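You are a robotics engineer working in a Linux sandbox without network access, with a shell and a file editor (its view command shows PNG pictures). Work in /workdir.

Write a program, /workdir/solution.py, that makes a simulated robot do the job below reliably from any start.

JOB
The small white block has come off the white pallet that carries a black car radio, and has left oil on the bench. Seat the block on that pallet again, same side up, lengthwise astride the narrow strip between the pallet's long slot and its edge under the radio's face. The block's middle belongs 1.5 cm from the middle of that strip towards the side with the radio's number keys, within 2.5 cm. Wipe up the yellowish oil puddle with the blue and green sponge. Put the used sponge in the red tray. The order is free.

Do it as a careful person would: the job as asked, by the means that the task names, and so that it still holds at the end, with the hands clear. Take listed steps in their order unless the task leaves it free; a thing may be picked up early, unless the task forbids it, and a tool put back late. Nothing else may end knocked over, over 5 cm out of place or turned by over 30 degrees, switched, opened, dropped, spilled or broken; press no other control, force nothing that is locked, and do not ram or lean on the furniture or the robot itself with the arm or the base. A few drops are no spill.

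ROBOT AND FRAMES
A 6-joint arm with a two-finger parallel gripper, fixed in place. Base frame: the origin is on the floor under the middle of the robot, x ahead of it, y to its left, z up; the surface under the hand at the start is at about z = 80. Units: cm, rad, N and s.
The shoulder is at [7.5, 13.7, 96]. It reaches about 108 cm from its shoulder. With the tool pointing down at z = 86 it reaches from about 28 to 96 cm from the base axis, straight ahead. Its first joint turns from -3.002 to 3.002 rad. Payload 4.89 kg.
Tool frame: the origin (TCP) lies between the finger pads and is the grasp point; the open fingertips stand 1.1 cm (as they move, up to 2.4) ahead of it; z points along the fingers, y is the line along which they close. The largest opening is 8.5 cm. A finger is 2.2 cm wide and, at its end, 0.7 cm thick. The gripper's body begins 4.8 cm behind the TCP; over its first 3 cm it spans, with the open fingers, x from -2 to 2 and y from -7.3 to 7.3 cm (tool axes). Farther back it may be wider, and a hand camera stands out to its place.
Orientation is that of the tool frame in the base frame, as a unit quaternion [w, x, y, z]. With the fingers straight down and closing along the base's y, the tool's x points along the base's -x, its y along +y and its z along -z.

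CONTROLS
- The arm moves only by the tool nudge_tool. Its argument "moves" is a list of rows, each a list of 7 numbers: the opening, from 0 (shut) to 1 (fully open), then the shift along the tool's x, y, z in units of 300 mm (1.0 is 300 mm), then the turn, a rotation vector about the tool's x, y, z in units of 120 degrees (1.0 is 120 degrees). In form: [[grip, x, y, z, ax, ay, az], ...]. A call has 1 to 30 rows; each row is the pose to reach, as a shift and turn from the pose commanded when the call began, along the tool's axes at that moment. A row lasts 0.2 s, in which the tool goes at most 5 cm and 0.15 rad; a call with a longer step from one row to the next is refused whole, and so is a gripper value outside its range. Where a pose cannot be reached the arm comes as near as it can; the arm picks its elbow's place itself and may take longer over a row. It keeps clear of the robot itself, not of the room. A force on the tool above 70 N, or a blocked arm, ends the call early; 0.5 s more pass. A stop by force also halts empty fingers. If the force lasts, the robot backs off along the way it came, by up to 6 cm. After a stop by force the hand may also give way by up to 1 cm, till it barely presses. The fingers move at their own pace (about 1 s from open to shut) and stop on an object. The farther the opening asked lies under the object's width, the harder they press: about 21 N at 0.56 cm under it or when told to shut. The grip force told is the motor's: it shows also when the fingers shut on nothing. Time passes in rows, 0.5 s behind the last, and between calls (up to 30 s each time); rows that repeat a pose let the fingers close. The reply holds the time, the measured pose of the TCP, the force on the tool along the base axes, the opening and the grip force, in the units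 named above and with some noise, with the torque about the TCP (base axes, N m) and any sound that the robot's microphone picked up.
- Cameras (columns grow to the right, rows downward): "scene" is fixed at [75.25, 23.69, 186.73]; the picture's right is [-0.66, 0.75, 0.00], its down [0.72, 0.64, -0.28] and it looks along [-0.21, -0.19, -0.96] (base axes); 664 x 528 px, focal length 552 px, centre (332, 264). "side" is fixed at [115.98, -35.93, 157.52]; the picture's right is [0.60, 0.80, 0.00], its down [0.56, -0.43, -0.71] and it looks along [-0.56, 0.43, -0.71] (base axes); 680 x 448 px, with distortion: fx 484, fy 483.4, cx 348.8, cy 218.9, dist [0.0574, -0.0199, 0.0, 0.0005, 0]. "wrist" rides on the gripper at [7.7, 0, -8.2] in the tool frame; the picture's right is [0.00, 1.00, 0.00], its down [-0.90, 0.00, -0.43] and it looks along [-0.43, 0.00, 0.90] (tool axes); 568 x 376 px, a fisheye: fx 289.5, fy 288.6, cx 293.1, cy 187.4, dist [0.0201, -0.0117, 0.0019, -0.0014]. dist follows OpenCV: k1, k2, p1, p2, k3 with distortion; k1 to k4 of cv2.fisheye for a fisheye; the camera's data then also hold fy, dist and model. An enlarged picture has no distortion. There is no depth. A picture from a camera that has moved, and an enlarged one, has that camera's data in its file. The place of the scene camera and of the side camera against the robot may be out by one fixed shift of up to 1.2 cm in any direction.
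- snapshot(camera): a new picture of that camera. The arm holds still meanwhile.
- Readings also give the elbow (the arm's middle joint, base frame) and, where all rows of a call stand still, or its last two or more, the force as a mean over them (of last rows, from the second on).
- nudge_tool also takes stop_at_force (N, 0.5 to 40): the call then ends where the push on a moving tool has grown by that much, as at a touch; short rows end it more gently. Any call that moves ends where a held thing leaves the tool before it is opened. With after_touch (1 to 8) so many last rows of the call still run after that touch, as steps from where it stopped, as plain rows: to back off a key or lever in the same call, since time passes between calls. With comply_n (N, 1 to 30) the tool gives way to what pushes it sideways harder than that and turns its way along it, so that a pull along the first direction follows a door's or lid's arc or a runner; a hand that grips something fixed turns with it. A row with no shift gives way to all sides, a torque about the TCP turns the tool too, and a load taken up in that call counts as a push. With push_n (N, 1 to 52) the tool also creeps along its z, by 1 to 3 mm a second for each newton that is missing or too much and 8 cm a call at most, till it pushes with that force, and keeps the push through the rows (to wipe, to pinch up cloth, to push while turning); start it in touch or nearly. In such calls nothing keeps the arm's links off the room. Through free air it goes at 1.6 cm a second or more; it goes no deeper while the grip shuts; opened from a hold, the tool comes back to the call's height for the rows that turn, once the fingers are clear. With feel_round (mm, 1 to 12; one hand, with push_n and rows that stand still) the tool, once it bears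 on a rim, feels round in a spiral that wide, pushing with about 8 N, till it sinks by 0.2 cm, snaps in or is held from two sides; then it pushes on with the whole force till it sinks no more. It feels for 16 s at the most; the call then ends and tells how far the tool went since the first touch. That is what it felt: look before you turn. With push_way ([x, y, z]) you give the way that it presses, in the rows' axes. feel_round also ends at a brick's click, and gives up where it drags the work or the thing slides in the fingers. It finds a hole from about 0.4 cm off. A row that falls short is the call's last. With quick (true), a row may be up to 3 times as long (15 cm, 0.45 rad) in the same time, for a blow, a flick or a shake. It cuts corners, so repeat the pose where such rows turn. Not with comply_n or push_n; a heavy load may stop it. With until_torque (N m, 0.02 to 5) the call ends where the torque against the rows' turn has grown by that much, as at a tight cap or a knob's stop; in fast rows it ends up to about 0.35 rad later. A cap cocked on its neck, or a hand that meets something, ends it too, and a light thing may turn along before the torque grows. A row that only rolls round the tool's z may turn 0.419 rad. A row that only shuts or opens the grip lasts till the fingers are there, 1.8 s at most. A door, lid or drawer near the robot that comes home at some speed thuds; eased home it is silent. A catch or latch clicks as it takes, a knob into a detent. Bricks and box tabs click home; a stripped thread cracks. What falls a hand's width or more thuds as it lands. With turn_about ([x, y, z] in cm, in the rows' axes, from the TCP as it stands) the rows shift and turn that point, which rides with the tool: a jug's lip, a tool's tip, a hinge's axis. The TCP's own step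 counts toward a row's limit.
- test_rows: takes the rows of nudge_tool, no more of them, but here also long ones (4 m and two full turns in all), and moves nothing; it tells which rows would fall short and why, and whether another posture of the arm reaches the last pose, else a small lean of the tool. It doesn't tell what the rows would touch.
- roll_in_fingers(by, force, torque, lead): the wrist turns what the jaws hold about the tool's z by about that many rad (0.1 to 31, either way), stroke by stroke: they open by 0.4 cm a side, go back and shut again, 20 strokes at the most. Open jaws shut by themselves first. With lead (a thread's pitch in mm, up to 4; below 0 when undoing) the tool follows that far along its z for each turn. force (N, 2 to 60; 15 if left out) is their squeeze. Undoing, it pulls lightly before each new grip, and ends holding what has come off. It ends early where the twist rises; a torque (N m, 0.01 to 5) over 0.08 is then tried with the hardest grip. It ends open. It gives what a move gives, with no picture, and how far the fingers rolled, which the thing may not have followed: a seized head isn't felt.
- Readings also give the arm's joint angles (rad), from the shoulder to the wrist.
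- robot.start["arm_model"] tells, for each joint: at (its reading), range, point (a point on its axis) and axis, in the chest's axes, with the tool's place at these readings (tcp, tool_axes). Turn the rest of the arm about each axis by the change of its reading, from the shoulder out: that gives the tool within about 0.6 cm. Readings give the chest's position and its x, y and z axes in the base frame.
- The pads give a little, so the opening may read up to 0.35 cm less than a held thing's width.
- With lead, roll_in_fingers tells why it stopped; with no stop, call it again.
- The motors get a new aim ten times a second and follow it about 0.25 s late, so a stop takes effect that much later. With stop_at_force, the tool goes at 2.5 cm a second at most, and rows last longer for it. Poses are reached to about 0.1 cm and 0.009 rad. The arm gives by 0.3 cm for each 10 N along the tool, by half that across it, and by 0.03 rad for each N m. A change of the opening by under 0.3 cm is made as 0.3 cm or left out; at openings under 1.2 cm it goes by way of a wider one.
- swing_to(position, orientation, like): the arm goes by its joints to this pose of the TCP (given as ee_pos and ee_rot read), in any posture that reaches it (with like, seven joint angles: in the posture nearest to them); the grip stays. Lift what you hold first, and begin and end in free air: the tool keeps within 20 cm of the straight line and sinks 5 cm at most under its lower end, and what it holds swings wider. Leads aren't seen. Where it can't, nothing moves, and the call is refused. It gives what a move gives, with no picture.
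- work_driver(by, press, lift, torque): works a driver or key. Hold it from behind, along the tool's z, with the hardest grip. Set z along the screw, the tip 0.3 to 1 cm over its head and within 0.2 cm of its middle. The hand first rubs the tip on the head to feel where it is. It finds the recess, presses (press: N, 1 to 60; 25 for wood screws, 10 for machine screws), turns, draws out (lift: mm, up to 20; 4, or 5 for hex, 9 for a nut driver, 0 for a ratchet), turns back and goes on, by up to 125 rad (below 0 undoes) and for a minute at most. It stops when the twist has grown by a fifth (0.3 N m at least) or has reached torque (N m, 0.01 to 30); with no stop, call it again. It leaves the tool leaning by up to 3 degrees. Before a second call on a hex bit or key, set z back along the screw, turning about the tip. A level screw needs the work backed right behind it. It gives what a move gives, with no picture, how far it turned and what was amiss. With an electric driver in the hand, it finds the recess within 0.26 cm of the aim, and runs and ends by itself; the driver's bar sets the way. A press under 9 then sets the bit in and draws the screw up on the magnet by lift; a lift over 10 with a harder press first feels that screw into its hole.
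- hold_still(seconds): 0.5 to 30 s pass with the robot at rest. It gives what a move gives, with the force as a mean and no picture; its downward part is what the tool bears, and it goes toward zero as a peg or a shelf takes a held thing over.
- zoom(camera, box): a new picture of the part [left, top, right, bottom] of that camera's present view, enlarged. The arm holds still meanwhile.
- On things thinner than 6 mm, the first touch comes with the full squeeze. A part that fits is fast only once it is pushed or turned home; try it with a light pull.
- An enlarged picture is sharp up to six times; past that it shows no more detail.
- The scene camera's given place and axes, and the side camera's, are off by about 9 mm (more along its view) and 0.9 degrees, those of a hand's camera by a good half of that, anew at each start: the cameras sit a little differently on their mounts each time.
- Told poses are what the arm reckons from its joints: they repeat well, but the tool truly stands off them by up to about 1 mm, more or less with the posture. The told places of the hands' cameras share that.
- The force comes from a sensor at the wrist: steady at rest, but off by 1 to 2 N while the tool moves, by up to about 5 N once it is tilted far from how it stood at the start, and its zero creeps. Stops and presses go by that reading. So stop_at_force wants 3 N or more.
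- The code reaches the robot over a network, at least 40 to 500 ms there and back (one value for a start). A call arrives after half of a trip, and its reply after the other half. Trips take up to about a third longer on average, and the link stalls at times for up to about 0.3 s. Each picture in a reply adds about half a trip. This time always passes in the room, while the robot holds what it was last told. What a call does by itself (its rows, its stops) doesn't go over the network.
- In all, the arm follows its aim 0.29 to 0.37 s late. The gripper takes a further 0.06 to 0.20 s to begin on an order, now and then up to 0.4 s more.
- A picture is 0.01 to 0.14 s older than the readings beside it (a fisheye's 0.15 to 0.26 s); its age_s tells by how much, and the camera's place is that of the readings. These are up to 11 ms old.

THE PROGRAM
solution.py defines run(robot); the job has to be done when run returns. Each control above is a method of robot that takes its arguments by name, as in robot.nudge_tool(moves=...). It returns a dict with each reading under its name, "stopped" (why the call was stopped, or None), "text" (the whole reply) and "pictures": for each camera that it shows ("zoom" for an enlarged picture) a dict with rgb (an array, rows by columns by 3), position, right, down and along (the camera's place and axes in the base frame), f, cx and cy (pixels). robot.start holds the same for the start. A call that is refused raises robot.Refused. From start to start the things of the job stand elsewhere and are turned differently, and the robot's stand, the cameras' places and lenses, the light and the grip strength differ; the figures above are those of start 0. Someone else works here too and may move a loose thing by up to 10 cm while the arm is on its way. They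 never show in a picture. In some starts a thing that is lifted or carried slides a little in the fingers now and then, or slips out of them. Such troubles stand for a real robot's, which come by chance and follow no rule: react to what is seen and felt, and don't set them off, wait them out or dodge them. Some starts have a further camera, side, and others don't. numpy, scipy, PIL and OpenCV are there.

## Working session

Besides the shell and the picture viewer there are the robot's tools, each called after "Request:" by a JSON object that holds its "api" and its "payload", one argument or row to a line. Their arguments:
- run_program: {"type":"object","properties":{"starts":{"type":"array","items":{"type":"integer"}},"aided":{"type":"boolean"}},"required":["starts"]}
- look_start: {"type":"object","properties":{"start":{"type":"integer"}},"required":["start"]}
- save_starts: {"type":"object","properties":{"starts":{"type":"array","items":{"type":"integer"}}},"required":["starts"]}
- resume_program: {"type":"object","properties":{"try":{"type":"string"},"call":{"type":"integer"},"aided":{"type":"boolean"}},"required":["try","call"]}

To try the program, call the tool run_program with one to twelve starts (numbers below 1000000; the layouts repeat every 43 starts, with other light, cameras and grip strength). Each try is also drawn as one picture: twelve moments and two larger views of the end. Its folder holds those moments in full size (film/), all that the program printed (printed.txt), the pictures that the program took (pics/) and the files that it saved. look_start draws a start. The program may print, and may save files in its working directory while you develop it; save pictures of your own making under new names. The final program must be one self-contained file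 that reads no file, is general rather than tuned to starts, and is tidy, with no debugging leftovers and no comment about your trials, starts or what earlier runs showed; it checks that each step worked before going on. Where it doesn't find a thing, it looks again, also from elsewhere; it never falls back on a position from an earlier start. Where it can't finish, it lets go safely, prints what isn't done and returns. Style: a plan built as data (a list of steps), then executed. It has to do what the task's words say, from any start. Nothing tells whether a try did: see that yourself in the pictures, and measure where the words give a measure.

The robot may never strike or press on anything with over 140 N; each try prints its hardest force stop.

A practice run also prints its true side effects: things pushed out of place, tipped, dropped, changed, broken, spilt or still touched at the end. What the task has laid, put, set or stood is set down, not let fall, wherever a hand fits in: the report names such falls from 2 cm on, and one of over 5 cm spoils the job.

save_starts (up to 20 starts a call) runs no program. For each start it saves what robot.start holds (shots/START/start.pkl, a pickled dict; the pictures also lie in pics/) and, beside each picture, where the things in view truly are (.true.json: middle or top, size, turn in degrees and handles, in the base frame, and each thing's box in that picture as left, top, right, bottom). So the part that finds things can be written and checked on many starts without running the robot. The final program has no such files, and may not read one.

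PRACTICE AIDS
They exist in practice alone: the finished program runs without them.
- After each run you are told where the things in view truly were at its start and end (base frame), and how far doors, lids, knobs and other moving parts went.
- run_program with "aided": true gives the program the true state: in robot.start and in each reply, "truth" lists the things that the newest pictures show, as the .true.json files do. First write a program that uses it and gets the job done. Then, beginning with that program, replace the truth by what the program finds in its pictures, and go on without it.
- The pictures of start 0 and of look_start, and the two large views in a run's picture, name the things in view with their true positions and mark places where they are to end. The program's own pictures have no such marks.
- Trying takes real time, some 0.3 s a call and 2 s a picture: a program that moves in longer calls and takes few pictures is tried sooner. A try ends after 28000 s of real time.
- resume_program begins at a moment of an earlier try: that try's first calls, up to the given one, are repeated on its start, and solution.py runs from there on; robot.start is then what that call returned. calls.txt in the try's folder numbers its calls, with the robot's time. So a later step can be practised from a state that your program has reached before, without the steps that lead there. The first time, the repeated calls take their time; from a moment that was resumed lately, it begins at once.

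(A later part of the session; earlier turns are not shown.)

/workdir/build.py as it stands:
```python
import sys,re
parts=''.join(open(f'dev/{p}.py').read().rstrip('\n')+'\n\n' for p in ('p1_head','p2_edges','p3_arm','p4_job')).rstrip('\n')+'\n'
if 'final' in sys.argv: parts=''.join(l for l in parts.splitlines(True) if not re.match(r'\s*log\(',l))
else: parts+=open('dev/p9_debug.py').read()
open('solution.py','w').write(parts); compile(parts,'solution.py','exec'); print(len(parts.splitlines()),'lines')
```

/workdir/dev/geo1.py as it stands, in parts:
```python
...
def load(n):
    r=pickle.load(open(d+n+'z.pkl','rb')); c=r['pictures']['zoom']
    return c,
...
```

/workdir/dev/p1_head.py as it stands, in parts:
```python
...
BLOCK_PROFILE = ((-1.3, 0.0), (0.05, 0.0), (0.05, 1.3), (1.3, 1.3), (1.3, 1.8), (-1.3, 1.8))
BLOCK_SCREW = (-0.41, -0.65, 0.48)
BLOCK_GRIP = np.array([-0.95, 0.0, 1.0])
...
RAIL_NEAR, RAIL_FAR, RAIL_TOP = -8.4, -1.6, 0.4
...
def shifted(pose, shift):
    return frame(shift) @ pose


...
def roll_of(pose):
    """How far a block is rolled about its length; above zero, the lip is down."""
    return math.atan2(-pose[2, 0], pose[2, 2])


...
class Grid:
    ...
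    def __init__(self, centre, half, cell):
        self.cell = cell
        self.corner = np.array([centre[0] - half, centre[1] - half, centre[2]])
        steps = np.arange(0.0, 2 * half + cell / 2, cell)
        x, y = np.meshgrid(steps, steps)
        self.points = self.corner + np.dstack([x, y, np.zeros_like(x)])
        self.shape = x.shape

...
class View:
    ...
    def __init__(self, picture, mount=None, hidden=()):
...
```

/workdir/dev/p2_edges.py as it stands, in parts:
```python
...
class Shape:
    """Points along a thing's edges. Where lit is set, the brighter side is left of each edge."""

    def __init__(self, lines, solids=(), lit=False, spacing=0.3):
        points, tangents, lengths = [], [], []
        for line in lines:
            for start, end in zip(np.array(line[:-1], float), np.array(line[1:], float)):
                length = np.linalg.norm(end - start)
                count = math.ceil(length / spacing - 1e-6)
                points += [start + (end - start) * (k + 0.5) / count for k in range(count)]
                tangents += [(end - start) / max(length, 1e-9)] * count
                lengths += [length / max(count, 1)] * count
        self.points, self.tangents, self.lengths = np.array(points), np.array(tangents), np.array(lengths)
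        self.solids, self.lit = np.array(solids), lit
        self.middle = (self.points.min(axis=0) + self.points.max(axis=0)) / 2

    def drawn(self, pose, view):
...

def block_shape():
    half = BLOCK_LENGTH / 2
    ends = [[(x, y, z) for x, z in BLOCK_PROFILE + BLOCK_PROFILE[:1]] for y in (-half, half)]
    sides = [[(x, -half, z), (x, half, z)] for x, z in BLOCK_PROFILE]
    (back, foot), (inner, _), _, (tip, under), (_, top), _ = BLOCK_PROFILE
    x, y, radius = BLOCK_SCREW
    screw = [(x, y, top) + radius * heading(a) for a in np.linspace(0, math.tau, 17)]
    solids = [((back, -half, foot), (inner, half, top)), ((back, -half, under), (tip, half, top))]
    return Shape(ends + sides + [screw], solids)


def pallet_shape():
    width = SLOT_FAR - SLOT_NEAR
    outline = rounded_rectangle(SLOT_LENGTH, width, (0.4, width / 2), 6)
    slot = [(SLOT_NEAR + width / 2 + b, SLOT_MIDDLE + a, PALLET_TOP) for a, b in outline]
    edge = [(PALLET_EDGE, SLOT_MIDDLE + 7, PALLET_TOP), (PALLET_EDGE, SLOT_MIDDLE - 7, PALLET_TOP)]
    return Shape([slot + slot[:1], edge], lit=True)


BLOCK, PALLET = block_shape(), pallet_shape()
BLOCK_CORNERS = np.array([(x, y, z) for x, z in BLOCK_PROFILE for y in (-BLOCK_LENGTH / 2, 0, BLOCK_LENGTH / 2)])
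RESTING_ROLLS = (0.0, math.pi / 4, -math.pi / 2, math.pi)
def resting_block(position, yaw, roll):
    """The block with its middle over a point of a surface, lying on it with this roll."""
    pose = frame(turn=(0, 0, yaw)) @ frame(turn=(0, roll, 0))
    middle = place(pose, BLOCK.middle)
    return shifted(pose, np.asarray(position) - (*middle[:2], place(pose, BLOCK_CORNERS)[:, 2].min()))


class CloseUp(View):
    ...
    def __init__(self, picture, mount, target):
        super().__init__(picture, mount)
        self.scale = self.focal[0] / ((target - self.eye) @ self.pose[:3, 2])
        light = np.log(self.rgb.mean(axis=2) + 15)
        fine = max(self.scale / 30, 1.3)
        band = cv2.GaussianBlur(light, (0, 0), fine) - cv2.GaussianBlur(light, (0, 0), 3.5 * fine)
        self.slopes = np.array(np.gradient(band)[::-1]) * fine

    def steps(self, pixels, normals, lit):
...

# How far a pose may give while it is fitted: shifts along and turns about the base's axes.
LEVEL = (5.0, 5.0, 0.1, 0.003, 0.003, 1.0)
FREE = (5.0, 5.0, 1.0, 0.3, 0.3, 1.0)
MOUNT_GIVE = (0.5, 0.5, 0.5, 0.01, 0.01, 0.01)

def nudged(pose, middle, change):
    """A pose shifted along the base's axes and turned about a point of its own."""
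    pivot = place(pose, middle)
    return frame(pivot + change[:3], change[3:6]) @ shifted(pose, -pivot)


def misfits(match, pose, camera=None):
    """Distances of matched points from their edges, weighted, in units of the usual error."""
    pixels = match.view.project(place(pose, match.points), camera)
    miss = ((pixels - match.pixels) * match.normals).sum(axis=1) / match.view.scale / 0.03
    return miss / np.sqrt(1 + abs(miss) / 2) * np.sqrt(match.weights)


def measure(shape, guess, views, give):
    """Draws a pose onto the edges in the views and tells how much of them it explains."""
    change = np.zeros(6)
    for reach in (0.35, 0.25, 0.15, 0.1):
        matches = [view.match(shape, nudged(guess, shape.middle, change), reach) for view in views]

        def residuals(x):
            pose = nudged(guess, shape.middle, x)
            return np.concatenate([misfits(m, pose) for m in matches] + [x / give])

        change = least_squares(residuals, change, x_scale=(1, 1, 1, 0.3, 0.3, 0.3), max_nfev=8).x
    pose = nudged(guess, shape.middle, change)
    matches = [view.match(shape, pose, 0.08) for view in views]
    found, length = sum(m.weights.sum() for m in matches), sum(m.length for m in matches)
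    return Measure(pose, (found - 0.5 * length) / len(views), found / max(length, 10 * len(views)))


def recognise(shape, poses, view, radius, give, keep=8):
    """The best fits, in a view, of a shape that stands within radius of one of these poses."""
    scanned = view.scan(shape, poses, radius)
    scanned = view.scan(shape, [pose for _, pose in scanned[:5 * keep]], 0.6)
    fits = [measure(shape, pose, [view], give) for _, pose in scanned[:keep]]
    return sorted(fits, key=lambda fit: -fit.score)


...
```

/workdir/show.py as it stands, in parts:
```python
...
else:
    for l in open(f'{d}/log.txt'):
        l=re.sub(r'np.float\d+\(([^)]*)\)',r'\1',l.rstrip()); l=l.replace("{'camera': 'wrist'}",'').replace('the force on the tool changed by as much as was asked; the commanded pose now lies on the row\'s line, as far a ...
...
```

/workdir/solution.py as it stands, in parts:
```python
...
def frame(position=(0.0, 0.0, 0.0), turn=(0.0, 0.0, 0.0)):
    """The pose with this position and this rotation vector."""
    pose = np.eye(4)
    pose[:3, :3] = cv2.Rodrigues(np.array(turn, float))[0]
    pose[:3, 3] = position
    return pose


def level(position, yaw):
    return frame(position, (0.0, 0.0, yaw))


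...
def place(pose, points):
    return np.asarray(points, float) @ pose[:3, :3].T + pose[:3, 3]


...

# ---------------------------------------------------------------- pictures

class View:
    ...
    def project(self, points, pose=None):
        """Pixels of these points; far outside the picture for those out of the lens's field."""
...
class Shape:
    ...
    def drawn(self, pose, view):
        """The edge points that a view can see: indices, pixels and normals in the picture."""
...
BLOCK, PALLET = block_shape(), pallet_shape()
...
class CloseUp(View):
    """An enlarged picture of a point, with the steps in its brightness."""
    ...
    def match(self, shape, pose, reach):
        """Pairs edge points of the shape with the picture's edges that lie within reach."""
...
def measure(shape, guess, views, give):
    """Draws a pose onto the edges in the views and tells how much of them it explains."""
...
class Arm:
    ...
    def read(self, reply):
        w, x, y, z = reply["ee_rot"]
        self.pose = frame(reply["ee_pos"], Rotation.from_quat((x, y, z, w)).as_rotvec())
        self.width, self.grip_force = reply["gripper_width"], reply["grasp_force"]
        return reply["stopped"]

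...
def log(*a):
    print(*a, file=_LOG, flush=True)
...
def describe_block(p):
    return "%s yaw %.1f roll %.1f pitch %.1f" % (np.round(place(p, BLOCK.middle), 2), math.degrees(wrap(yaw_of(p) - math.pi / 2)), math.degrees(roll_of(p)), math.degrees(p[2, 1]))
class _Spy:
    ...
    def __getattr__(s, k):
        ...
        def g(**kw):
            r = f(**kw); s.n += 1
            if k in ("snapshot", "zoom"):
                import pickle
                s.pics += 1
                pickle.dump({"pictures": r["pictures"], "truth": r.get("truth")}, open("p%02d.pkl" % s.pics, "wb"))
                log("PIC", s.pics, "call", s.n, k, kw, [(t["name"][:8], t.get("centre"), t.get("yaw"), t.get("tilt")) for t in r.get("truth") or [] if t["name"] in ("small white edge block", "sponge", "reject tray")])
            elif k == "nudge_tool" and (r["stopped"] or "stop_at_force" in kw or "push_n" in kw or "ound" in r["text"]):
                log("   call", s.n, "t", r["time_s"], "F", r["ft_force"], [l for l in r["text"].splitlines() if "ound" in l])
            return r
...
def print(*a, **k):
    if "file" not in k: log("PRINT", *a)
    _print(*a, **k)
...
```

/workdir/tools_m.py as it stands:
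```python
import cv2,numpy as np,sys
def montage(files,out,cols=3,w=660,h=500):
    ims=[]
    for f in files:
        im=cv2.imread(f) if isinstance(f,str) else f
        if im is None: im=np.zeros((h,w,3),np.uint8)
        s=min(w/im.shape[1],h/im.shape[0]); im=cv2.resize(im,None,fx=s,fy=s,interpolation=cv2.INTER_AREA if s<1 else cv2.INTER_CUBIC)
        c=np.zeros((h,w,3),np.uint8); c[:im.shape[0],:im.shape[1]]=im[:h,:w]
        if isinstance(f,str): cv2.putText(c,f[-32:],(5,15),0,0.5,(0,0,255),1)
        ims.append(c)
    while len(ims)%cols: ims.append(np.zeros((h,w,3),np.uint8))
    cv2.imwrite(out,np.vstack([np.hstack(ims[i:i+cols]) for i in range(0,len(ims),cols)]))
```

View /workdir/tmp/a.png

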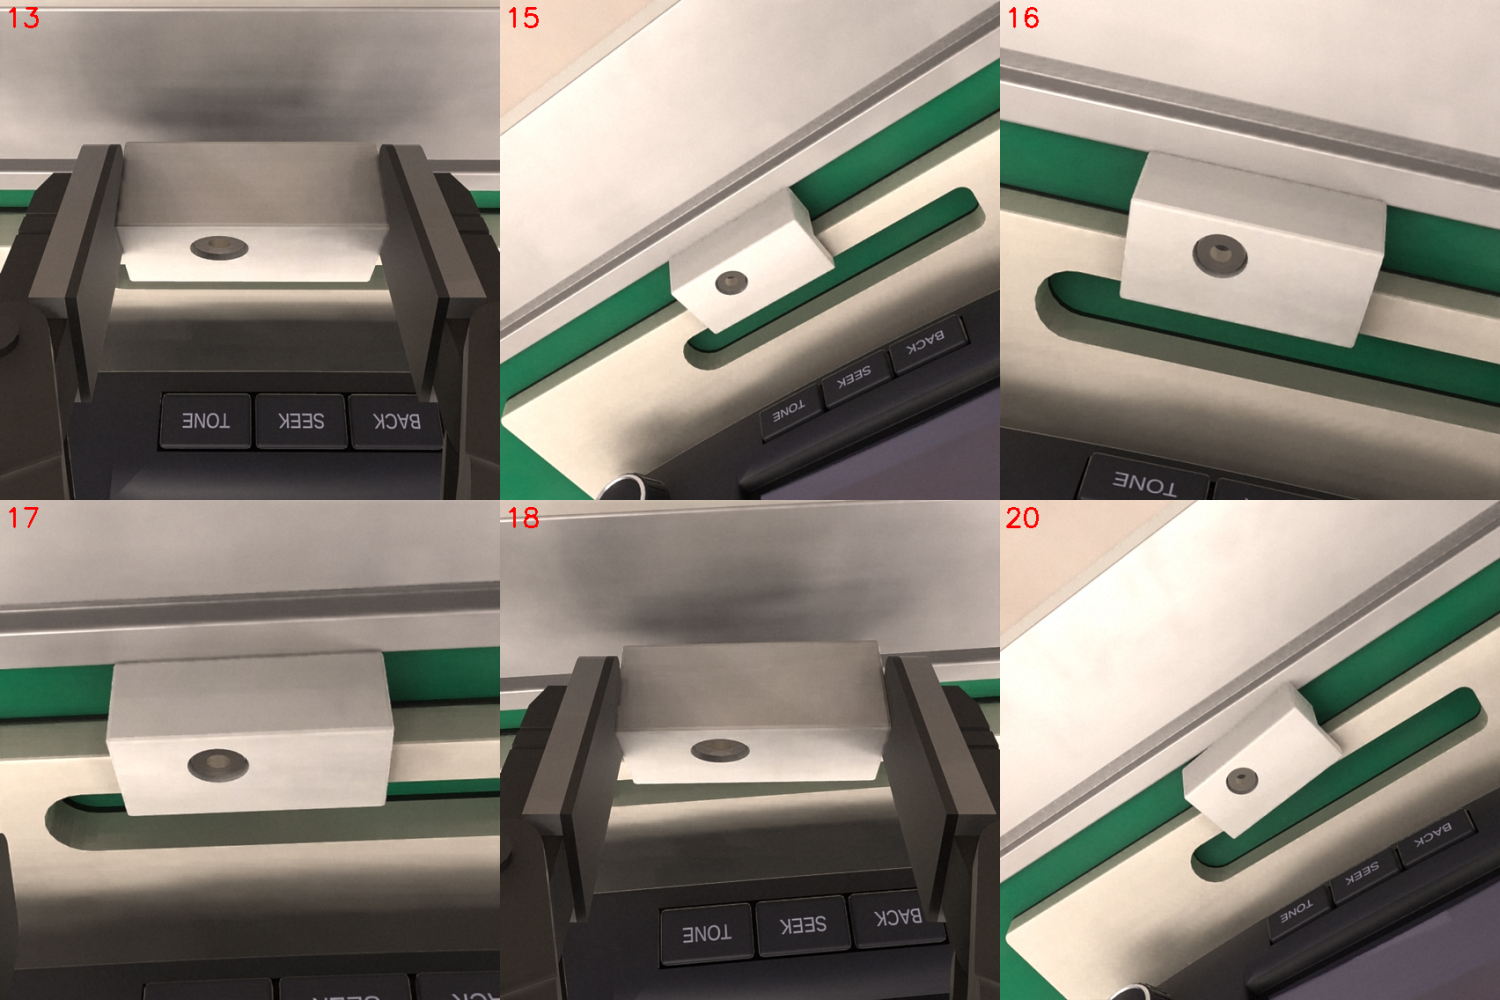

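```bash
cd /workdir; python3 show.py 7 | sed -n '/sighting spot_puddles/,$p' | head -48
```

```text
sighting spot_puddles 0.78 [67.  -8.9 81. ]
PIC 57 call 300 snapshot  [(B[97.9, 16.6, 80.9], -45.0, 0), (S[45.3, 14.3, 81.6]), (T[86.6, -28.4, 82.7], -174.0, 0)]
puddles [(0.69, array([67.1, -7.7, 80. ]), array([6.7, 5.6]))]
sighting spot_trays 1.0 [ 88.  -29.1  81. ]
PIC 58 call 303 snapshot  [(B[97.9, 16.6, 80.9], -45.0, 0), (S[45.3, 14.3, 81.6]), (T[86.6, -28.4, 82.7], -174.0, 0)]
tray ('[ 86.48 -28.22  80.  ] yaw 96.3', 0.95, 0.95)
sighting spot_sponges 1.0 [46.2 13.6 81. ]
PIC 59 call 306 snapshot  [(B[97.9, 16.6, 80.9], -45.0, 0), (S[45.3, 14.3, 81.6]), (T[86.6, -28.4, 82.7], -174.0, 0)]
sponge ('[45.32 14.47 80.  ] yaw 166.2', (9.0, 6.0, 3.2), 0.96, 0.98)
choose take the sponge 0.06
PIC 60 call 309 snapshot  [(B[97.9, 16.6, 80.9], -45.0, 0), (S[45.3, 14.3, 81.6]), (T[86.6, -28.4, 82.7], -174.0, 0)]
sponge ('[45.16 14.35 80.  ] yaw 167.3', (9.0, 6.0, 3.2), 0.93, 0.97)
choose take the sponge 0.06
jaws 4.5 4.72 7.1
choose wipe 0.31
move 6 [70.43 -2.54 83.49] yaw -0.52 lean 0.00 side -0.00 4.68 6.2 {g: 4.0} stopped in row 6: TOUCH
move 13 [ 64.28 -13.29  83.06] yaw -0.53 lean -0.00 side 0.01 4.72 7.6 {'push_n': 6.0} None
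move 1 [ 64.22 -13.37  83.07] yaw -0.52 lean -0.00 side -0.00 4.72 7.4 {'push_n': 6.0} None
move 13 [70.33 -2.81 82.95] yaw -0.52 lean -0.00 side -0.01 4.72 7.1 {'push_n': 6.0} None
move 1 [70.38 -2.5  83.01] yaw -0.53 lean 0.01 side -0.01 4.72 7.3 {'push_n': 6.0} None
move 13 [ 64.43 -13.17  82.93] yaw -0.52 lean -0.00 side 0.01 4.72 7.2 {'push_n': 6.0} None
PIC 61 call 326 snapshot  [(B[97.9, 16.6, 80.9], -45.0, 0), (S[76.8, -15.9, 83.5]), (T[86.6, -28.4, 82.7], -174.0, 0)]
oil left 0.0 seen 1.0
choose reach into the tray -0.69
PIC 62 call 329 snapshot  [(B[97.9, 16.6, 80.9], -45.0, 0), (S[86.5, -28.3, 88.5]), (T[86.6, -28.4, 82.7], -174.0, 0)]
tray ('[ 86.46 -28.41  80.  ] yaw 96.3', 0.91, 0.07)
PRINT setback: the tray is no longer where it was
move 17 [79.56 -7.16 83.5 ] yaw 0.11 lean -0.00 side -0.00 4.68 5.9 {g: 4.0} stopped in row 17: TOUCH
jaws 6.68 6.68 0.0
PIC 63 call 340 snapshot  [(B[97.9, 16.6, 80.9], -45.0, 0), (S[79.6, -7.1, 81.6]), (T[86.6, -28.4, 82.7], -174.0, 0)]
tray ('[ 86.37 -28.37  80.  ] yaw 96.3', 0.96, 0.96)
sponge in tray 0.0 0.0
PIC 64 call 343 snapshot  [(B[97.9, 16.6, 80.9], -45.0, 0), (S[79.6, -7.1, 81.6]), (T[86.6, -28.4, 82.7], -174.0, 0)]
sponge ('[79.67 -7.11 80.  ] yaw 4.6', (9.0, 6.0, 3.2), 0.94, 0.98)
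choose take the sponge 0.02
PIC 65 call 346 snapshot  [(B[97.9, 16.6, 80.9], -45.0, 0), (S[79.6, -7.1, 81.6]), (T[86.6, -28.4, 82.7], -174.0, 0)]
sponge ('[79.5  -7.03 80.  ] yaw 5.7', (9.0, 6.0, 3.2), 0.94, 0.97)
choose take the sponge 0.02
jaws 4.5 4.72 7.1
choose reach into the tray -0.69
PIC 66 call 355 snapshot  [(B[97.9, 16.6, 80.9], -45.0, 0), (S[86.4, -28.4, 88.6]), (T[86.6, -28.4, 82.7], -174.0, 0)]
tray ('[ 86.54 -28.31  80.  ] yaw 96.3', 0.9, 0.06)
PRINT setback: the tray is no longer where it was
move 17 [76.74  4.15 83.51] yaw 0.11 lean -0.00 side -0.00 4.72 5.9 {g: 4.0} stopped in row 17: TOUCH
jaws 6.72 6.72 0.1
PIC 67 call 366 snapshot  [(B[97.9, 16.6, 80.9], -45.0, 0), (S[76.8, 4.2, 81.6]), (T[86.6, -28.4, 82.7], -174.0, 0)]
tray ('[ 86.38 -28.36  80.  ] yaw 96.3', 0.96, 0.96)
sponge in tray 0.0 0.0
```

```bash
cd /workdir; python3 show.py 7 p 57 58 60 61 62 63
```

```text
(no output)
```

View /workdir/tmp/a.png

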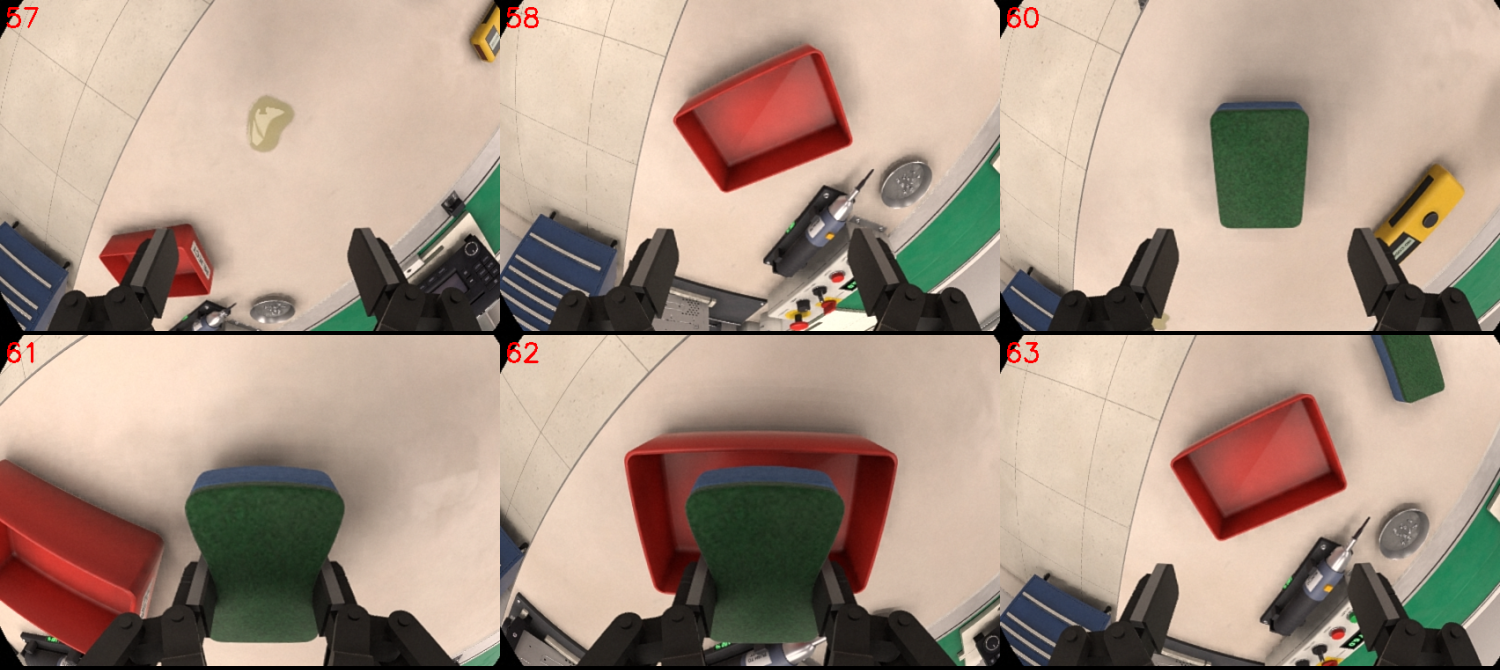

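```bash
cd /workdir; cat > dev/t_lib.py <<'E'
import sys,pickle,json,time,glob,re,os; sys.path.insert(0,'/workdir')
os.chdir('/workdir/tmp'); exec(open('../solution.py').read()); os.chdir('/workdir')
from tools_m import montage
def rdir(r): return glob.glob(f'runs/{r:03d}_*')[0]
def mount_of(r):
    l=[l for l in open(rdir(r)+'/log.txt') if l.startswith('mount')][-1]; a,b=[np.array(x.split(),float) for x in re.findall(r'\[([^\]]*)\]',l)[:2]]; return frame(a,b)
def seat_of(r):
    l=[l for l in open(rdir(r)+'/log.txt') if l.startswith('mount')][-1]; a=np.array(re.findall(r'\[([^\]]*)\]',l)[2].split(),float); return level((*a[:2],80),math.radians(float(l.split('yaw')[1].split()[0])))
def pic(r,n):
    d=pickle.load(open(f'{rdir(r)}/p{n:02d}.pkl','rb')); return list(d['pictures'].values())[0],{t['name']:t for t in d['truth'] or []}
def true_block(T):
    b=T['small white edge block']; p=level(b['centre'],math.radians(b['yaw']+90))@frame(turn=(0,math.radians(b['tilt']),0)); return p@frame(-BLOCK.middle)
def closeup(r,n,target=None):
    c,T=pic(r,n); p=true_block(T) if target is None else None
    return CloseUp(c,mount_of(r),place(p,BLOCK.middle) if target is None else np.array(target)),p
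def draw(v,shape,pose,txt=''):
    im=np.ascontiguousarray(v.rgb[...,::-1].astype('u1')); m=v.match(shape,pose,.08); i,px,n=shape.drawn(pose,v)
    for p,w in zip(px,m.weights/shape.lengths[i]): cv2.circle(im,tuple(np.round(p).astype(int)),2,(0,200,0) if w>.5 else (0,0,255),-1)
    cv2.putText(im,txt,(5,25),0,.8,(255,0,0),2); return im
E
python3 - <<'E'
exec(open('dev/t_lib.py').read())
ims=[]
for n in (8,12,13,25,26,27):
    v,p=closeup(7,n); f=measure(BLOCK,p,[v],(1,1,.02,.003,.003,.1)); print(n,f.score,f.share,describe_block(f.pose),describe_block(p))
    im=draw(v,BLOCK,f.pose,str(n)); c=v.project(place(p,BLOCK.middle)).astype(int); h=int(v.scale*3.4); ims.append(im[max(c[1]-h*3//4,0):c[1]+h*3//4,max(c[0]-h,0):c[0]+h])
montage(ims,'tmp/a.png',3,660,500)
E
```

```text
8 13.098293673083862 0.9798509611100812 [95.33  1.51 80.89] yaw 24.1 roll -0.0 pitch -0.0 [95.4  1.5 80.9] yaw 24.0 roll -0.0 pitch 0.0
12 13.21644638510771 0.974786877455624 [79.39  1.32 80.9 ] yaw -45.4 roll -0.0 pitch 0.0 [79.6  1.3 80.9] yaw -45.0 roll -0.0 pitch 0.0
13 12.680867424343266 0.963878949620278 [94.69 13.55 82.48] yaw -45.6 roll 1.0 pitch 0.0 [94.8 13.5 82.5] yaw -45.0 roll 1.0 pitch 0.0
25 12.131470371722363 0.8888717133418321 [97.83 16.62 80.89] yaw -45.8 roll -0.1 pitch 0.0 [97.9 16.5 80.9] yaw -46.0 roll -0.0 pitch 0.0
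26 11.786169490077327 0.9275527232323817 [97.82 16.59 80.9 ] yaw -46.0 roll -0.1 pitch -0.0 [97.9 16.5 80.9] yaw -46.0 roll -0.0 pitch 0.0
27 8.314974177796177 0.8014136570593708 [97.73 16.48 80.89] yaw -46.1 roll -0.0 pitch 0.0 [97.9 16.5 80.9] yaw -46.0 roll -0.0 pitch 0.0
```

View /workdir/tmp/a.png

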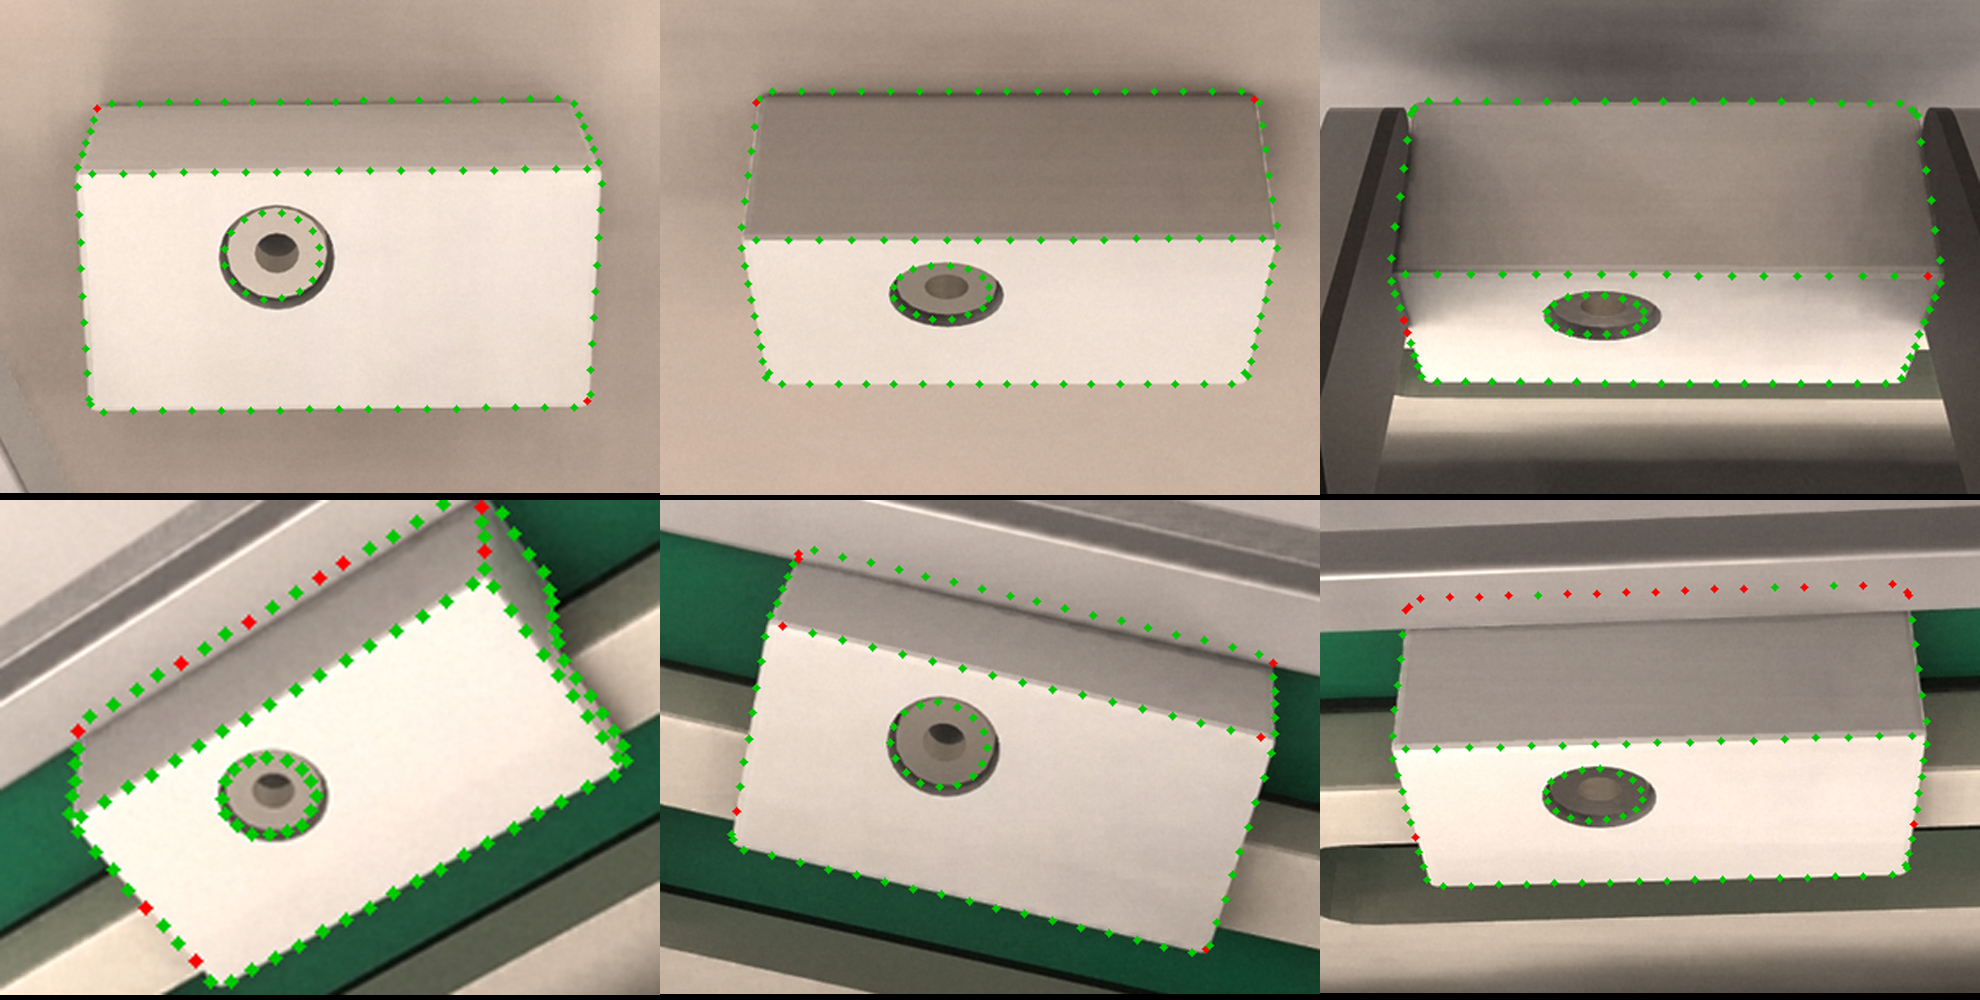

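```bash
cd /workdir; python3 - <<'E'
def sub(f,a,b,n=1):
    s=open(f).read(); assert s.count(a)>=1,(f,a); open(f,'w').write(s.replace(a,b))
p1,p2,p3,p4=[f'dev/{p}.py' for p in ('p1_head','p2_edges','p3_arm','p4_job')]
sub(p1,'(-0.41, -0.65, 0.48)','(-0.4, -0.61, 0.55)')
sub(p2,'''    def __init__(self, lines, solids=(), lit=False, spacing=0.3):''','''    def __init__(self, lines, solids=(), lit=False, lowest=-1.0, spacing=0.3):''')
sub(p2,'''        self.points, self.tangents, self.lengths = np.array(points), np.array(tangents), np.array(lengths)
        self.solids, self.lit = np.array(solids), lit
        self.middle = (self.points.min(axis=0) + self.points.max(axis=0)) / 2
''','''        kept = np.array(points)[:, 2] > lowest
        self.points, self.tangents, self.lengths = (np.array(part)[kept] for part in (points, tangents, lengths))
        self.solids, self.lit = np.array(solids), lit
        self.middle = (np.min(points, axis=0) + np.max(points, axis=0)) / 2
''')
sub(p2,'def block_shape():','def block_shape(lowest):')
sub(p2,'return Shape(ends + sides + [screw], solids)','return Shape(ends + sides + [screw], solids, lowest=lowest)')
sub(p2,'BLOCK, PALLET = block_shape(), pallet_shape()','BLOCK, BLOCK_BEHIND_RAIL, PALLET = block_shape(-1.0), block_shape(RAIL_TOP + 0.1), pallet_shape()')
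sub(p2,'''shifts along and turns about the base's axes.
LEVEL = (5.0, 5.0, 0.1, 0.003, 0.003, 1.0)
FREE = (5.0, 5.0, 1.0, 0.3, 0.3, 1.0)
''','''shifts along and turns about its own axes.
LEVEL = (5.0, 5.0, 0.1, 0.003, 0.003, 1.0)
FREE = (3.0, 3.0, 3.0, 0.2, 0.3, 0.5)
HELD = (1.0, 1.0, 1.0, 0.003, 0.3, 0.003)
FIXED = (0.02, 0.02, 0.02, 0.005, 0.005, 0.005)
''')
sub(p2,'''    """A pose shifted along the base's axes and turned about a point of its own."""
    pivot = place(pose, middle)
    return frame(pivot + change[:3], change[3:6]) @ shifted(pose, -pivot)
''','''    """A pose shifted along its own axes and turned about a point of its own."""
    return pose @ frame(middle + change[:3], change[3:6]) @ frame(-middle)
''')
E
python3 build.py; python3 - <<'E'
exec(open('dev/t_lib.py').read())
seat=seat_of(7)
for a in (6,10,15,20,25,30,35,40,45,50,55):
    (v1,p),(v2,_)=closeup(7,a),closeup(7,a+1); pos=place(p,BLOCK.middle); foot=np.array([*pos[:2],80]); S=BLOCK if a<12 else BLOCK_BEHIND_RAIL
    poses=[resting_block(foot, yaw, roll) for roll in RESTING_ROLLS for yaw in np.arange(0, math.tau, 0.1)]
    fits=recognise(S,poses,v1,5,FREE)+recognise(S,poses,v2,2,FREE)
    fits=sorted((measure(S,f.pose,[v1,v2],FREE) for f in fits),key=lambda f:-f.score)
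    print(a,[(round(float(f.score),1),round(math.degrees(roll_of(f.pose)))) for f in fits[:6]],round(fits[0].share,2),'\n   ',describe_block(fits[0].pose),'|',describe_block(p), np.round(place(np.linalg.inv(seat),fits[0].pose[:3,3]),2))
for n in (13,18,23,28,33,38,43,48,53):
    v,p=closeup(7,n); tool=v.told@np.linalg.inv(frame((7.74,-.08,-8.13)))  
    f=measure(BLOCK,p@frame((.1,.1,.1),(0,.05,0)),[v],HELD); print(n,round(f.share,2),describe_block(f.pose),'|',describe_block(p))
E
```

```text
1483 lines
6 [(15.1, 0), (15.1, 0), (15.1, 0), (15.1, 0), (14.9, 0), (14.9, 0)] 0.98 
    [95.38  1.58 80.77] yaw 24.0 roll 0.4 pitch -1.1 | [95.4  1.5 80.9] yaw 24.0 roll -0.0 pitch 0.0 [-12.46  -9.04  -0.13]
10 [(14.1, -1), (14.1, -1), (14.1, -1), (14.1, -1), (14.1, -1), (14.1, -1)] 0.97 
    [79.56  1.43 80.68] yaw -45.4 roll -1.1 pitch -0.8 | [79.6  1.3 80.9] yaw -45.0 roll -0.0 pitch 0.0 [-23.8    1.98  -0.22]
15 [(9.4, 7), (9.4, 7), (9.3, 7), (9.3, 6), (9.3, 7), (9.2, 4)] 0.92 
    [97.85 16.63 81.08] yaw -45.0 roll 7.0 pitch 0.1 | [97.9 16.5 81.1] yaw -45.0 roll 10.0 pitch 0.0 [-0.24 -0.06  0.19]
20 [(9.5, 7), (9.5, 7), (9.5, 7), (9.5, 7), (9.5, 7), (9.5, 7)] 0.9 
    [97.64 16.69 81.11] yaw -38.0 roll 6.7 pitch 1.9 | [97.7 16.6 81.1] yaw -38.0 roll 10.0 pitch 0.0 [-0.35  0.14  0.21]
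25 [(9.7, -1), (9.7, -1), (9.7, -1), (9.5, -1), (9.5, -1), (9.5, -1)] 0.93 
    [97.85 16.62 80.84] yaw -45.7 roll -0.6 pitch 0.1 | [97.9 16.5 80.9] yaw -46.0 roll -0.0 pitch 0.0 [-0.14 -0.07 -0.06]
30 [(9.8, 9), (9.7, 7), (9.4, 4), (9.3, 6), (9.3, 6), (9.2, 6)] 0.94 
    [97.73 16.66 81.07] yaw -44.4 roll 8.7 pitch 0.2 | [97.8 16.6 81.1] yaw -45.0 roll 10.0 pitch 0.0 [-0.34  0.04  0.18]
35 [(9.9, -4), (9.8, -2), (9.8, -2), (9.7, 0), (9.7, 0), (9.7, 0)] 0.92 
    [97.87 16.76 80.75] yaw -48.3 roll -3.7 pitch -4.1 | [97.8 16.6 80.9] yaw -45.0 roll -0.0 pitch 0.0 [ 0.03 -0.05 -0.15]
40 [(10.3, 7), (10.2, 7), (10.2, 7), (10.2, 7), (10.2, 7), (10.2, 7)] 0.94 
    [97.54 16.6  81.15] yaw -35.3 roll 6.6 pitch 2.2 | [97.6 16.5 81.1] yaw -35.0 roll 10.0 pitch 0.0 [-0.48  0.15  0.26]
45 [(10.0, -2), (10.0, -2), (9.8, 0), (9.8, 0), (9.8, 0), (9.8, 0)] 0.94 
    [97.8  16.67 80.88] yaw -45.2 roll -2.0 pitch -0.0 | [97.9 16.6 80.9] yaw -45.0 roll -0.0 pitch 0.0 [-0.11 -0.   -0.02]
50 [(10.2, 7), (10.2, 7), (10.2, 7), (10.0, 7), (10.0, 7), (9.9, 7)] 0.93 
    [97.72 16.59 81.15] yaw -38.6 roll 7.3 pitch 1.8 | [97.8 16.5 81.1] yaw -39.0 roll 10.0 pitch 0.0 [-0.37  0.02  0.26]
55 [(9.9, -4), (9.8, -2), (9.8, -2), (9.8, -2), (9.8, -2), (9.8, -2)] 0.92 
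    [97.89 16.76 80.76] yaw -47.5 roll -3.8 pitch -3.4 | [97.9 16.6 80.9] yaw -45.0 roll -0.0 pitch 0.0 [ 0.04 -0.06 -0.14]
13 0.94 [94.72 13.6  82.54] yaw -45.0 roll -3.2 pitch -0.0 | [94.8 13.5 82.5] yaw -45.0 roll 1.0 pitch 0.0
18 0.74 [94.55 13.59 82.56] yaw -43.0 roll 4.9 pitch 0.0 | [94.7 13.6 82.5] yaw -43.0 roll 5.0 pitch 0.0
23 0.99 [94.64 13.63 82.36] yaw -45.0 roll 2.3 pitch -0.0 | [94.7 13.5 82.4] yaw -45.0 roll 3.0 pitch 0.0
28 0.83 [94.75 13.73 82.46] yaw -44.0 roll 0.2 pitch 0.0 | [94.8 13.6 82.5] yaw -44.0 roll 3.0 pitch 0.0
33 0.85 [94.54 13.56 82.67] yaw -45.0 roll -3.9 pitch 0.0 | [94.7 13.6 82.5] yaw -45.0 roll 3.0 pitch 0.0
38 0.7 [94.42 13.45 82.75] yaw -44.0 roll 4.3 pitch -0.0 | [94.6 13.6 82.6] yaw -44.0 roll 7.0 pitch 0.0
43 0.88 [94.64 13.59 82.54] yaw -45.0 roll -2.8 pitch -0.1 | [94.7 13.5 82.5] yaw -45.0 roll 3.0 pitch 0.0
48 0.7 [94.55 13.64 82.53] yaw -44.0 roll 2.5 pitch 0.0 | [94.7 13.6 82.5] yaw -44.0 roll 4.0 pitch 0.0
53 0.95 [94.69 13.68 82.4 ] yaw -46.0 roll 2.6 pitch -0.1 | [94.7 13.6 82.5] yaw -46.0 roll 3.0 pitch 0.0
```

```bash
cd /workdir; cat > dev/sub.py <<'E'
def sub(f,a,b):
    s=open(f).read(); assert s.count(a)==1,(f,s.count(a),a); open(f,'w').write(s.replace(a,b))
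p1,p2,p3,p4=[f'dev/{p}.py' for p in ('p1_head','p2_edges','p3_arm','p4_job')]
E
python3 - <<'E'
exec(open('dev/sub.py').read())
sub(p2,'''        band = cv2.GaussianBlur(light, (0, 0), fine) - cv2.GaussianBlur(light, (0, 0), 3.5 * fine)
        self.slopes = np.array(np.gradient(band)[::-1]) * fine
''','''        sharp, soft = (np.array(np.gradient(cv2.GaussianBlur(light, (0, 0), blur))[::-1]) * fine
                       for blur in (fine, 3.5 * fine))
        self.slopes = (sharp - soft) * (np.linalg.norm(sharp, axis=0) > np.linalg.norm(soft, axis=0))
''')
sub(p2,'''    found, length = sum(m.weights.sum() for m in matches), sum(m.length for m in matches)
''','''    found = sum(np.maximum(m.weights - 0.1 * misfits(m, pose) ** 2, 0).sum() for m in matches)
    length = sum(m.length for m in matches)
''')
E
cat > dev/t_blk.py <<'E'
exec(open('dev/t_lib.py').read())
seat=seat_of(7)
for a in (6,10,15,20,25,30,35,40,45,50,55):
    (v1,p),(v2,_)=closeup(7,a),closeup(7,a+1); pos=place(p,BLOCK.middle); foot=np.array([*pos[:2],80]); S=BLOCK if a<12 else BLOCK_BEHIND_RAIL
    poses=[resting_block(foot, yaw, roll) for roll in RESTING_ROLLS for yaw in np.arange(0, math.tau, 0.1)]
    fits=recognise(S,poses,v1,5,FREE)+recognise(S,poses,v2,2,FREE)
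    fits=sorted((measure(S,f.pose,[v1,v2],FREE) for f in fits),key=lambda f:-f.score)
    print(a,[(round(float(f.score),1),round(math.degrees(roll_of(f.pose)))) for f in fits[:6]],round(fits[0].share,2),'\n   ',describe_block(fits[0].pose),'|',describe_block(p), np.round(place(np.linalg.inv(seat),fits[0].pose[:3,3]),2))
for n in (13,18,23,28,33,38,43,48,53):
    v,p=closeup(7,n)
    poses=[nudged(p,BLOCK.middle,np.array([0,0,-s,0,r,0])) for s,r in product((0,.4,.8),(-.3,-.15,0,.15,.3))]
    f=recognise(BLOCK,poses,v,1.2,HELD)[0]; print(n,round(f.share,2),describe_block(f.pose),'|',describe_block(p))
E
python3 build.py; python3 dev/t_blk.py
```

```text
1485 lines
6 [(13.1, 0), (13.1, 0), (13.1, 0), (13.1, 0), (13.1, 0), (13.1, 0)] 0.92 
    [95.39  1.59 80.77] yaw 24.0 roll 0.2 pitch -1.1 | [95.4  1.5 80.9] yaw 24.0 roll -0.0 pitch 0.0 [-12.45  -9.04  -0.13]
10 [(12.6, -1), (12.6, -1), (12.6, -1), (12.5, -1), (12.5, -1), (12.5, -1)] 0.92 
    [79.56  1.43 80.7 ] yaw -45.5 roll -1.2 pitch -0.9 | [79.6  1.3 80.9] yaw -45.0 roll -0.0 pitch 0.0 [-23.81   1.98  -0.2 ]
15 [(8.8, 9), (8.8, 9), (4.6, 45), (4.4, 46), (3.9, -161), (3.5, 45)] 0.89 
    [97.83 16.61 81.06] yaw -45.1 roll 8.7 pitch 0.1 | [97.9 16.5 81.1] yaw -45.0 roll 10.0 pitch 0.0 [-0.3  -0.06  0.17]
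20 [(8.1, 9), (8.0, 9), (8.0, 9), (8.0, 9), (8.0, 9), (3.0, -100)] 0.84 
    [97.64 16.68 81.02] yaw -37.9 roll 8.7 pitch 2.0 | [97.7 16.6 81.1] yaw -38.0 roll 10.0 pitch 0.0 [-0.38  0.13  0.13]
25 [(9.4, -1), (9.3, -1), (9.2, -1), (9.2, -1), (5.4, 169), (4.5, 47)] 0.91 
    [97.84 16.62 80.84] yaw -45.7 roll -0.5 pitch 0.1 | [97.9 16.5 80.9] yaw -46.0 roll -0.0 pitch 0.0 [-0.14 -0.07 -0.06]
30 [(9.3, 9), (9.3, 9), (4.7, 45), (4.5, -162), (4.1, 45), (3.1, 28)] 0.91 
    [97.72 16.66 81.07] yaw -44.5 roll 9.0 pitch 0.4 | [97.8 16.6 81.1] yaw -45.0 roll 10.0 pitch 0.0 [-0.35  0.05  0.18]
35 [(8.4, 0), (8.4, 0), (8.4, 0), (8.4, 0), (4.6, 169), (3.3, -166)] 0.87 
    [97.76 16.69 80.85] yaw -45.5 roll -0.3 pitch 0.2 | [97.8 16.6 80.9] yaw -45.0 roll -0.0 pitch 0.0 [-0.15  0.05 -0.05]
40 [(8.9, 8), (8.9, 8), (8.9, 8), (8.9, 8), (4.5, 46), (3.8, -102)] 0.88 
    [97.52 16.57 81.14] yaw -35.2 roll 8.4 pitch 2.3 | [97.6 16.5 81.1] yaw -35.0 roll 10.0 pitch 0.0 [-0.55  0.14  0.25]
45 [(9.3, 0), (9.3, 0), (9.3, 0), (9.3, 0), (9.3, 0), (5.2, 169)] 0.91 
    [97.78 16.65 80.85] yaw -45.2 roll -0.3 pitch 0.2 | [97.9 16.6 80.9] yaw -45.0 roll -0.0 pitch 0.0 [-0.17  0.   -0.05]
50 [(9.2, 9), (9.2, 9), (9.2, 9), (9.2, 9), (3.9, 155), (2.9, -162)] 0.89 
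    [97.71 16.57 81.12] yaw -38.9 roll 8.9 pitch 1.6 | [97.8 16.5 81.1] yaw -39.0 roll 10.0 pitch 0.0 [-0.42 -0.    0.23]
55 [(8.5, 0), (8.5, 0), (8.5, 0), (8.5, 0), (8.5, 0), (4.7, 170)] 0.88 
    [97.78 16.69 80.85] yaw -45.1 roll -0.4 pitch 0.2 | [97.9 16.6 80.9] yaw -45.0 roll -0.0 pitch 0.0 [-0.13  0.03 -0.05]
13 0.91 [94.75 13.65 82.43] yaw -45.0 roll 0.1 pitch 0.0 | [94.8 13.5 82.5] yaw -45.0 roll 1.0 pitch 0.0
18 0.71 [97.17 15.67 82.26] yaw -43.0 roll 20.1 pitch 0.0 | [94.7 13.6 82.5] yaw -43.0 roll 5.0 pitch 0.0
23 0.95 [94.64 13.63 82.36] yaw -45.0 roll 2.3 pitch -0.0 | [94.7 13.5 82.4] yaw -45.0 roll 3.0 pitch 0.0
28 0.83 [97.4  15.81 81.85] yaw -44.1 roll 22.0 pitch 0.2 | [94.8 13.6 82.5] yaw -44.0 roll 3.0 pitch 0.0
33 0.86 [94.68 13.77 82.38] yaw -45.0 roll 2.1 pitch -0.0 | [94.7 13.6 82.5] yaw -45.0 roll 3.0 pitch 0.0
38 0.77 [95.98 15.49 83.01] yaw -44.1 roll 19.3 pitch 0.2 | [94.6 13.6 82.6] yaw -44.0 roll 7.0 pitch 0.0
43 0.95 [94.69 13.66 82.37] yaw -45.0 roll 2.5 pitch -0.0 | [94.7 13.5 82.5] yaw -45.0 roll 3.0 pitch 0.0
48 0.7 [96.39 15.13 82.6 ] yaw -44.0 roll 20.2 pitch -0.1 | [94.7 13.6 82.5] yaw -44.0 roll 4.0 pitch 0.0
53 0.92 [94.69 13.68 82.4 ] yaw -46.0 roll 2.5 pitch -0.1 | [94.7 13.6 82.5] yaw -46.0 roll 3.0 pitch 0.0
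```

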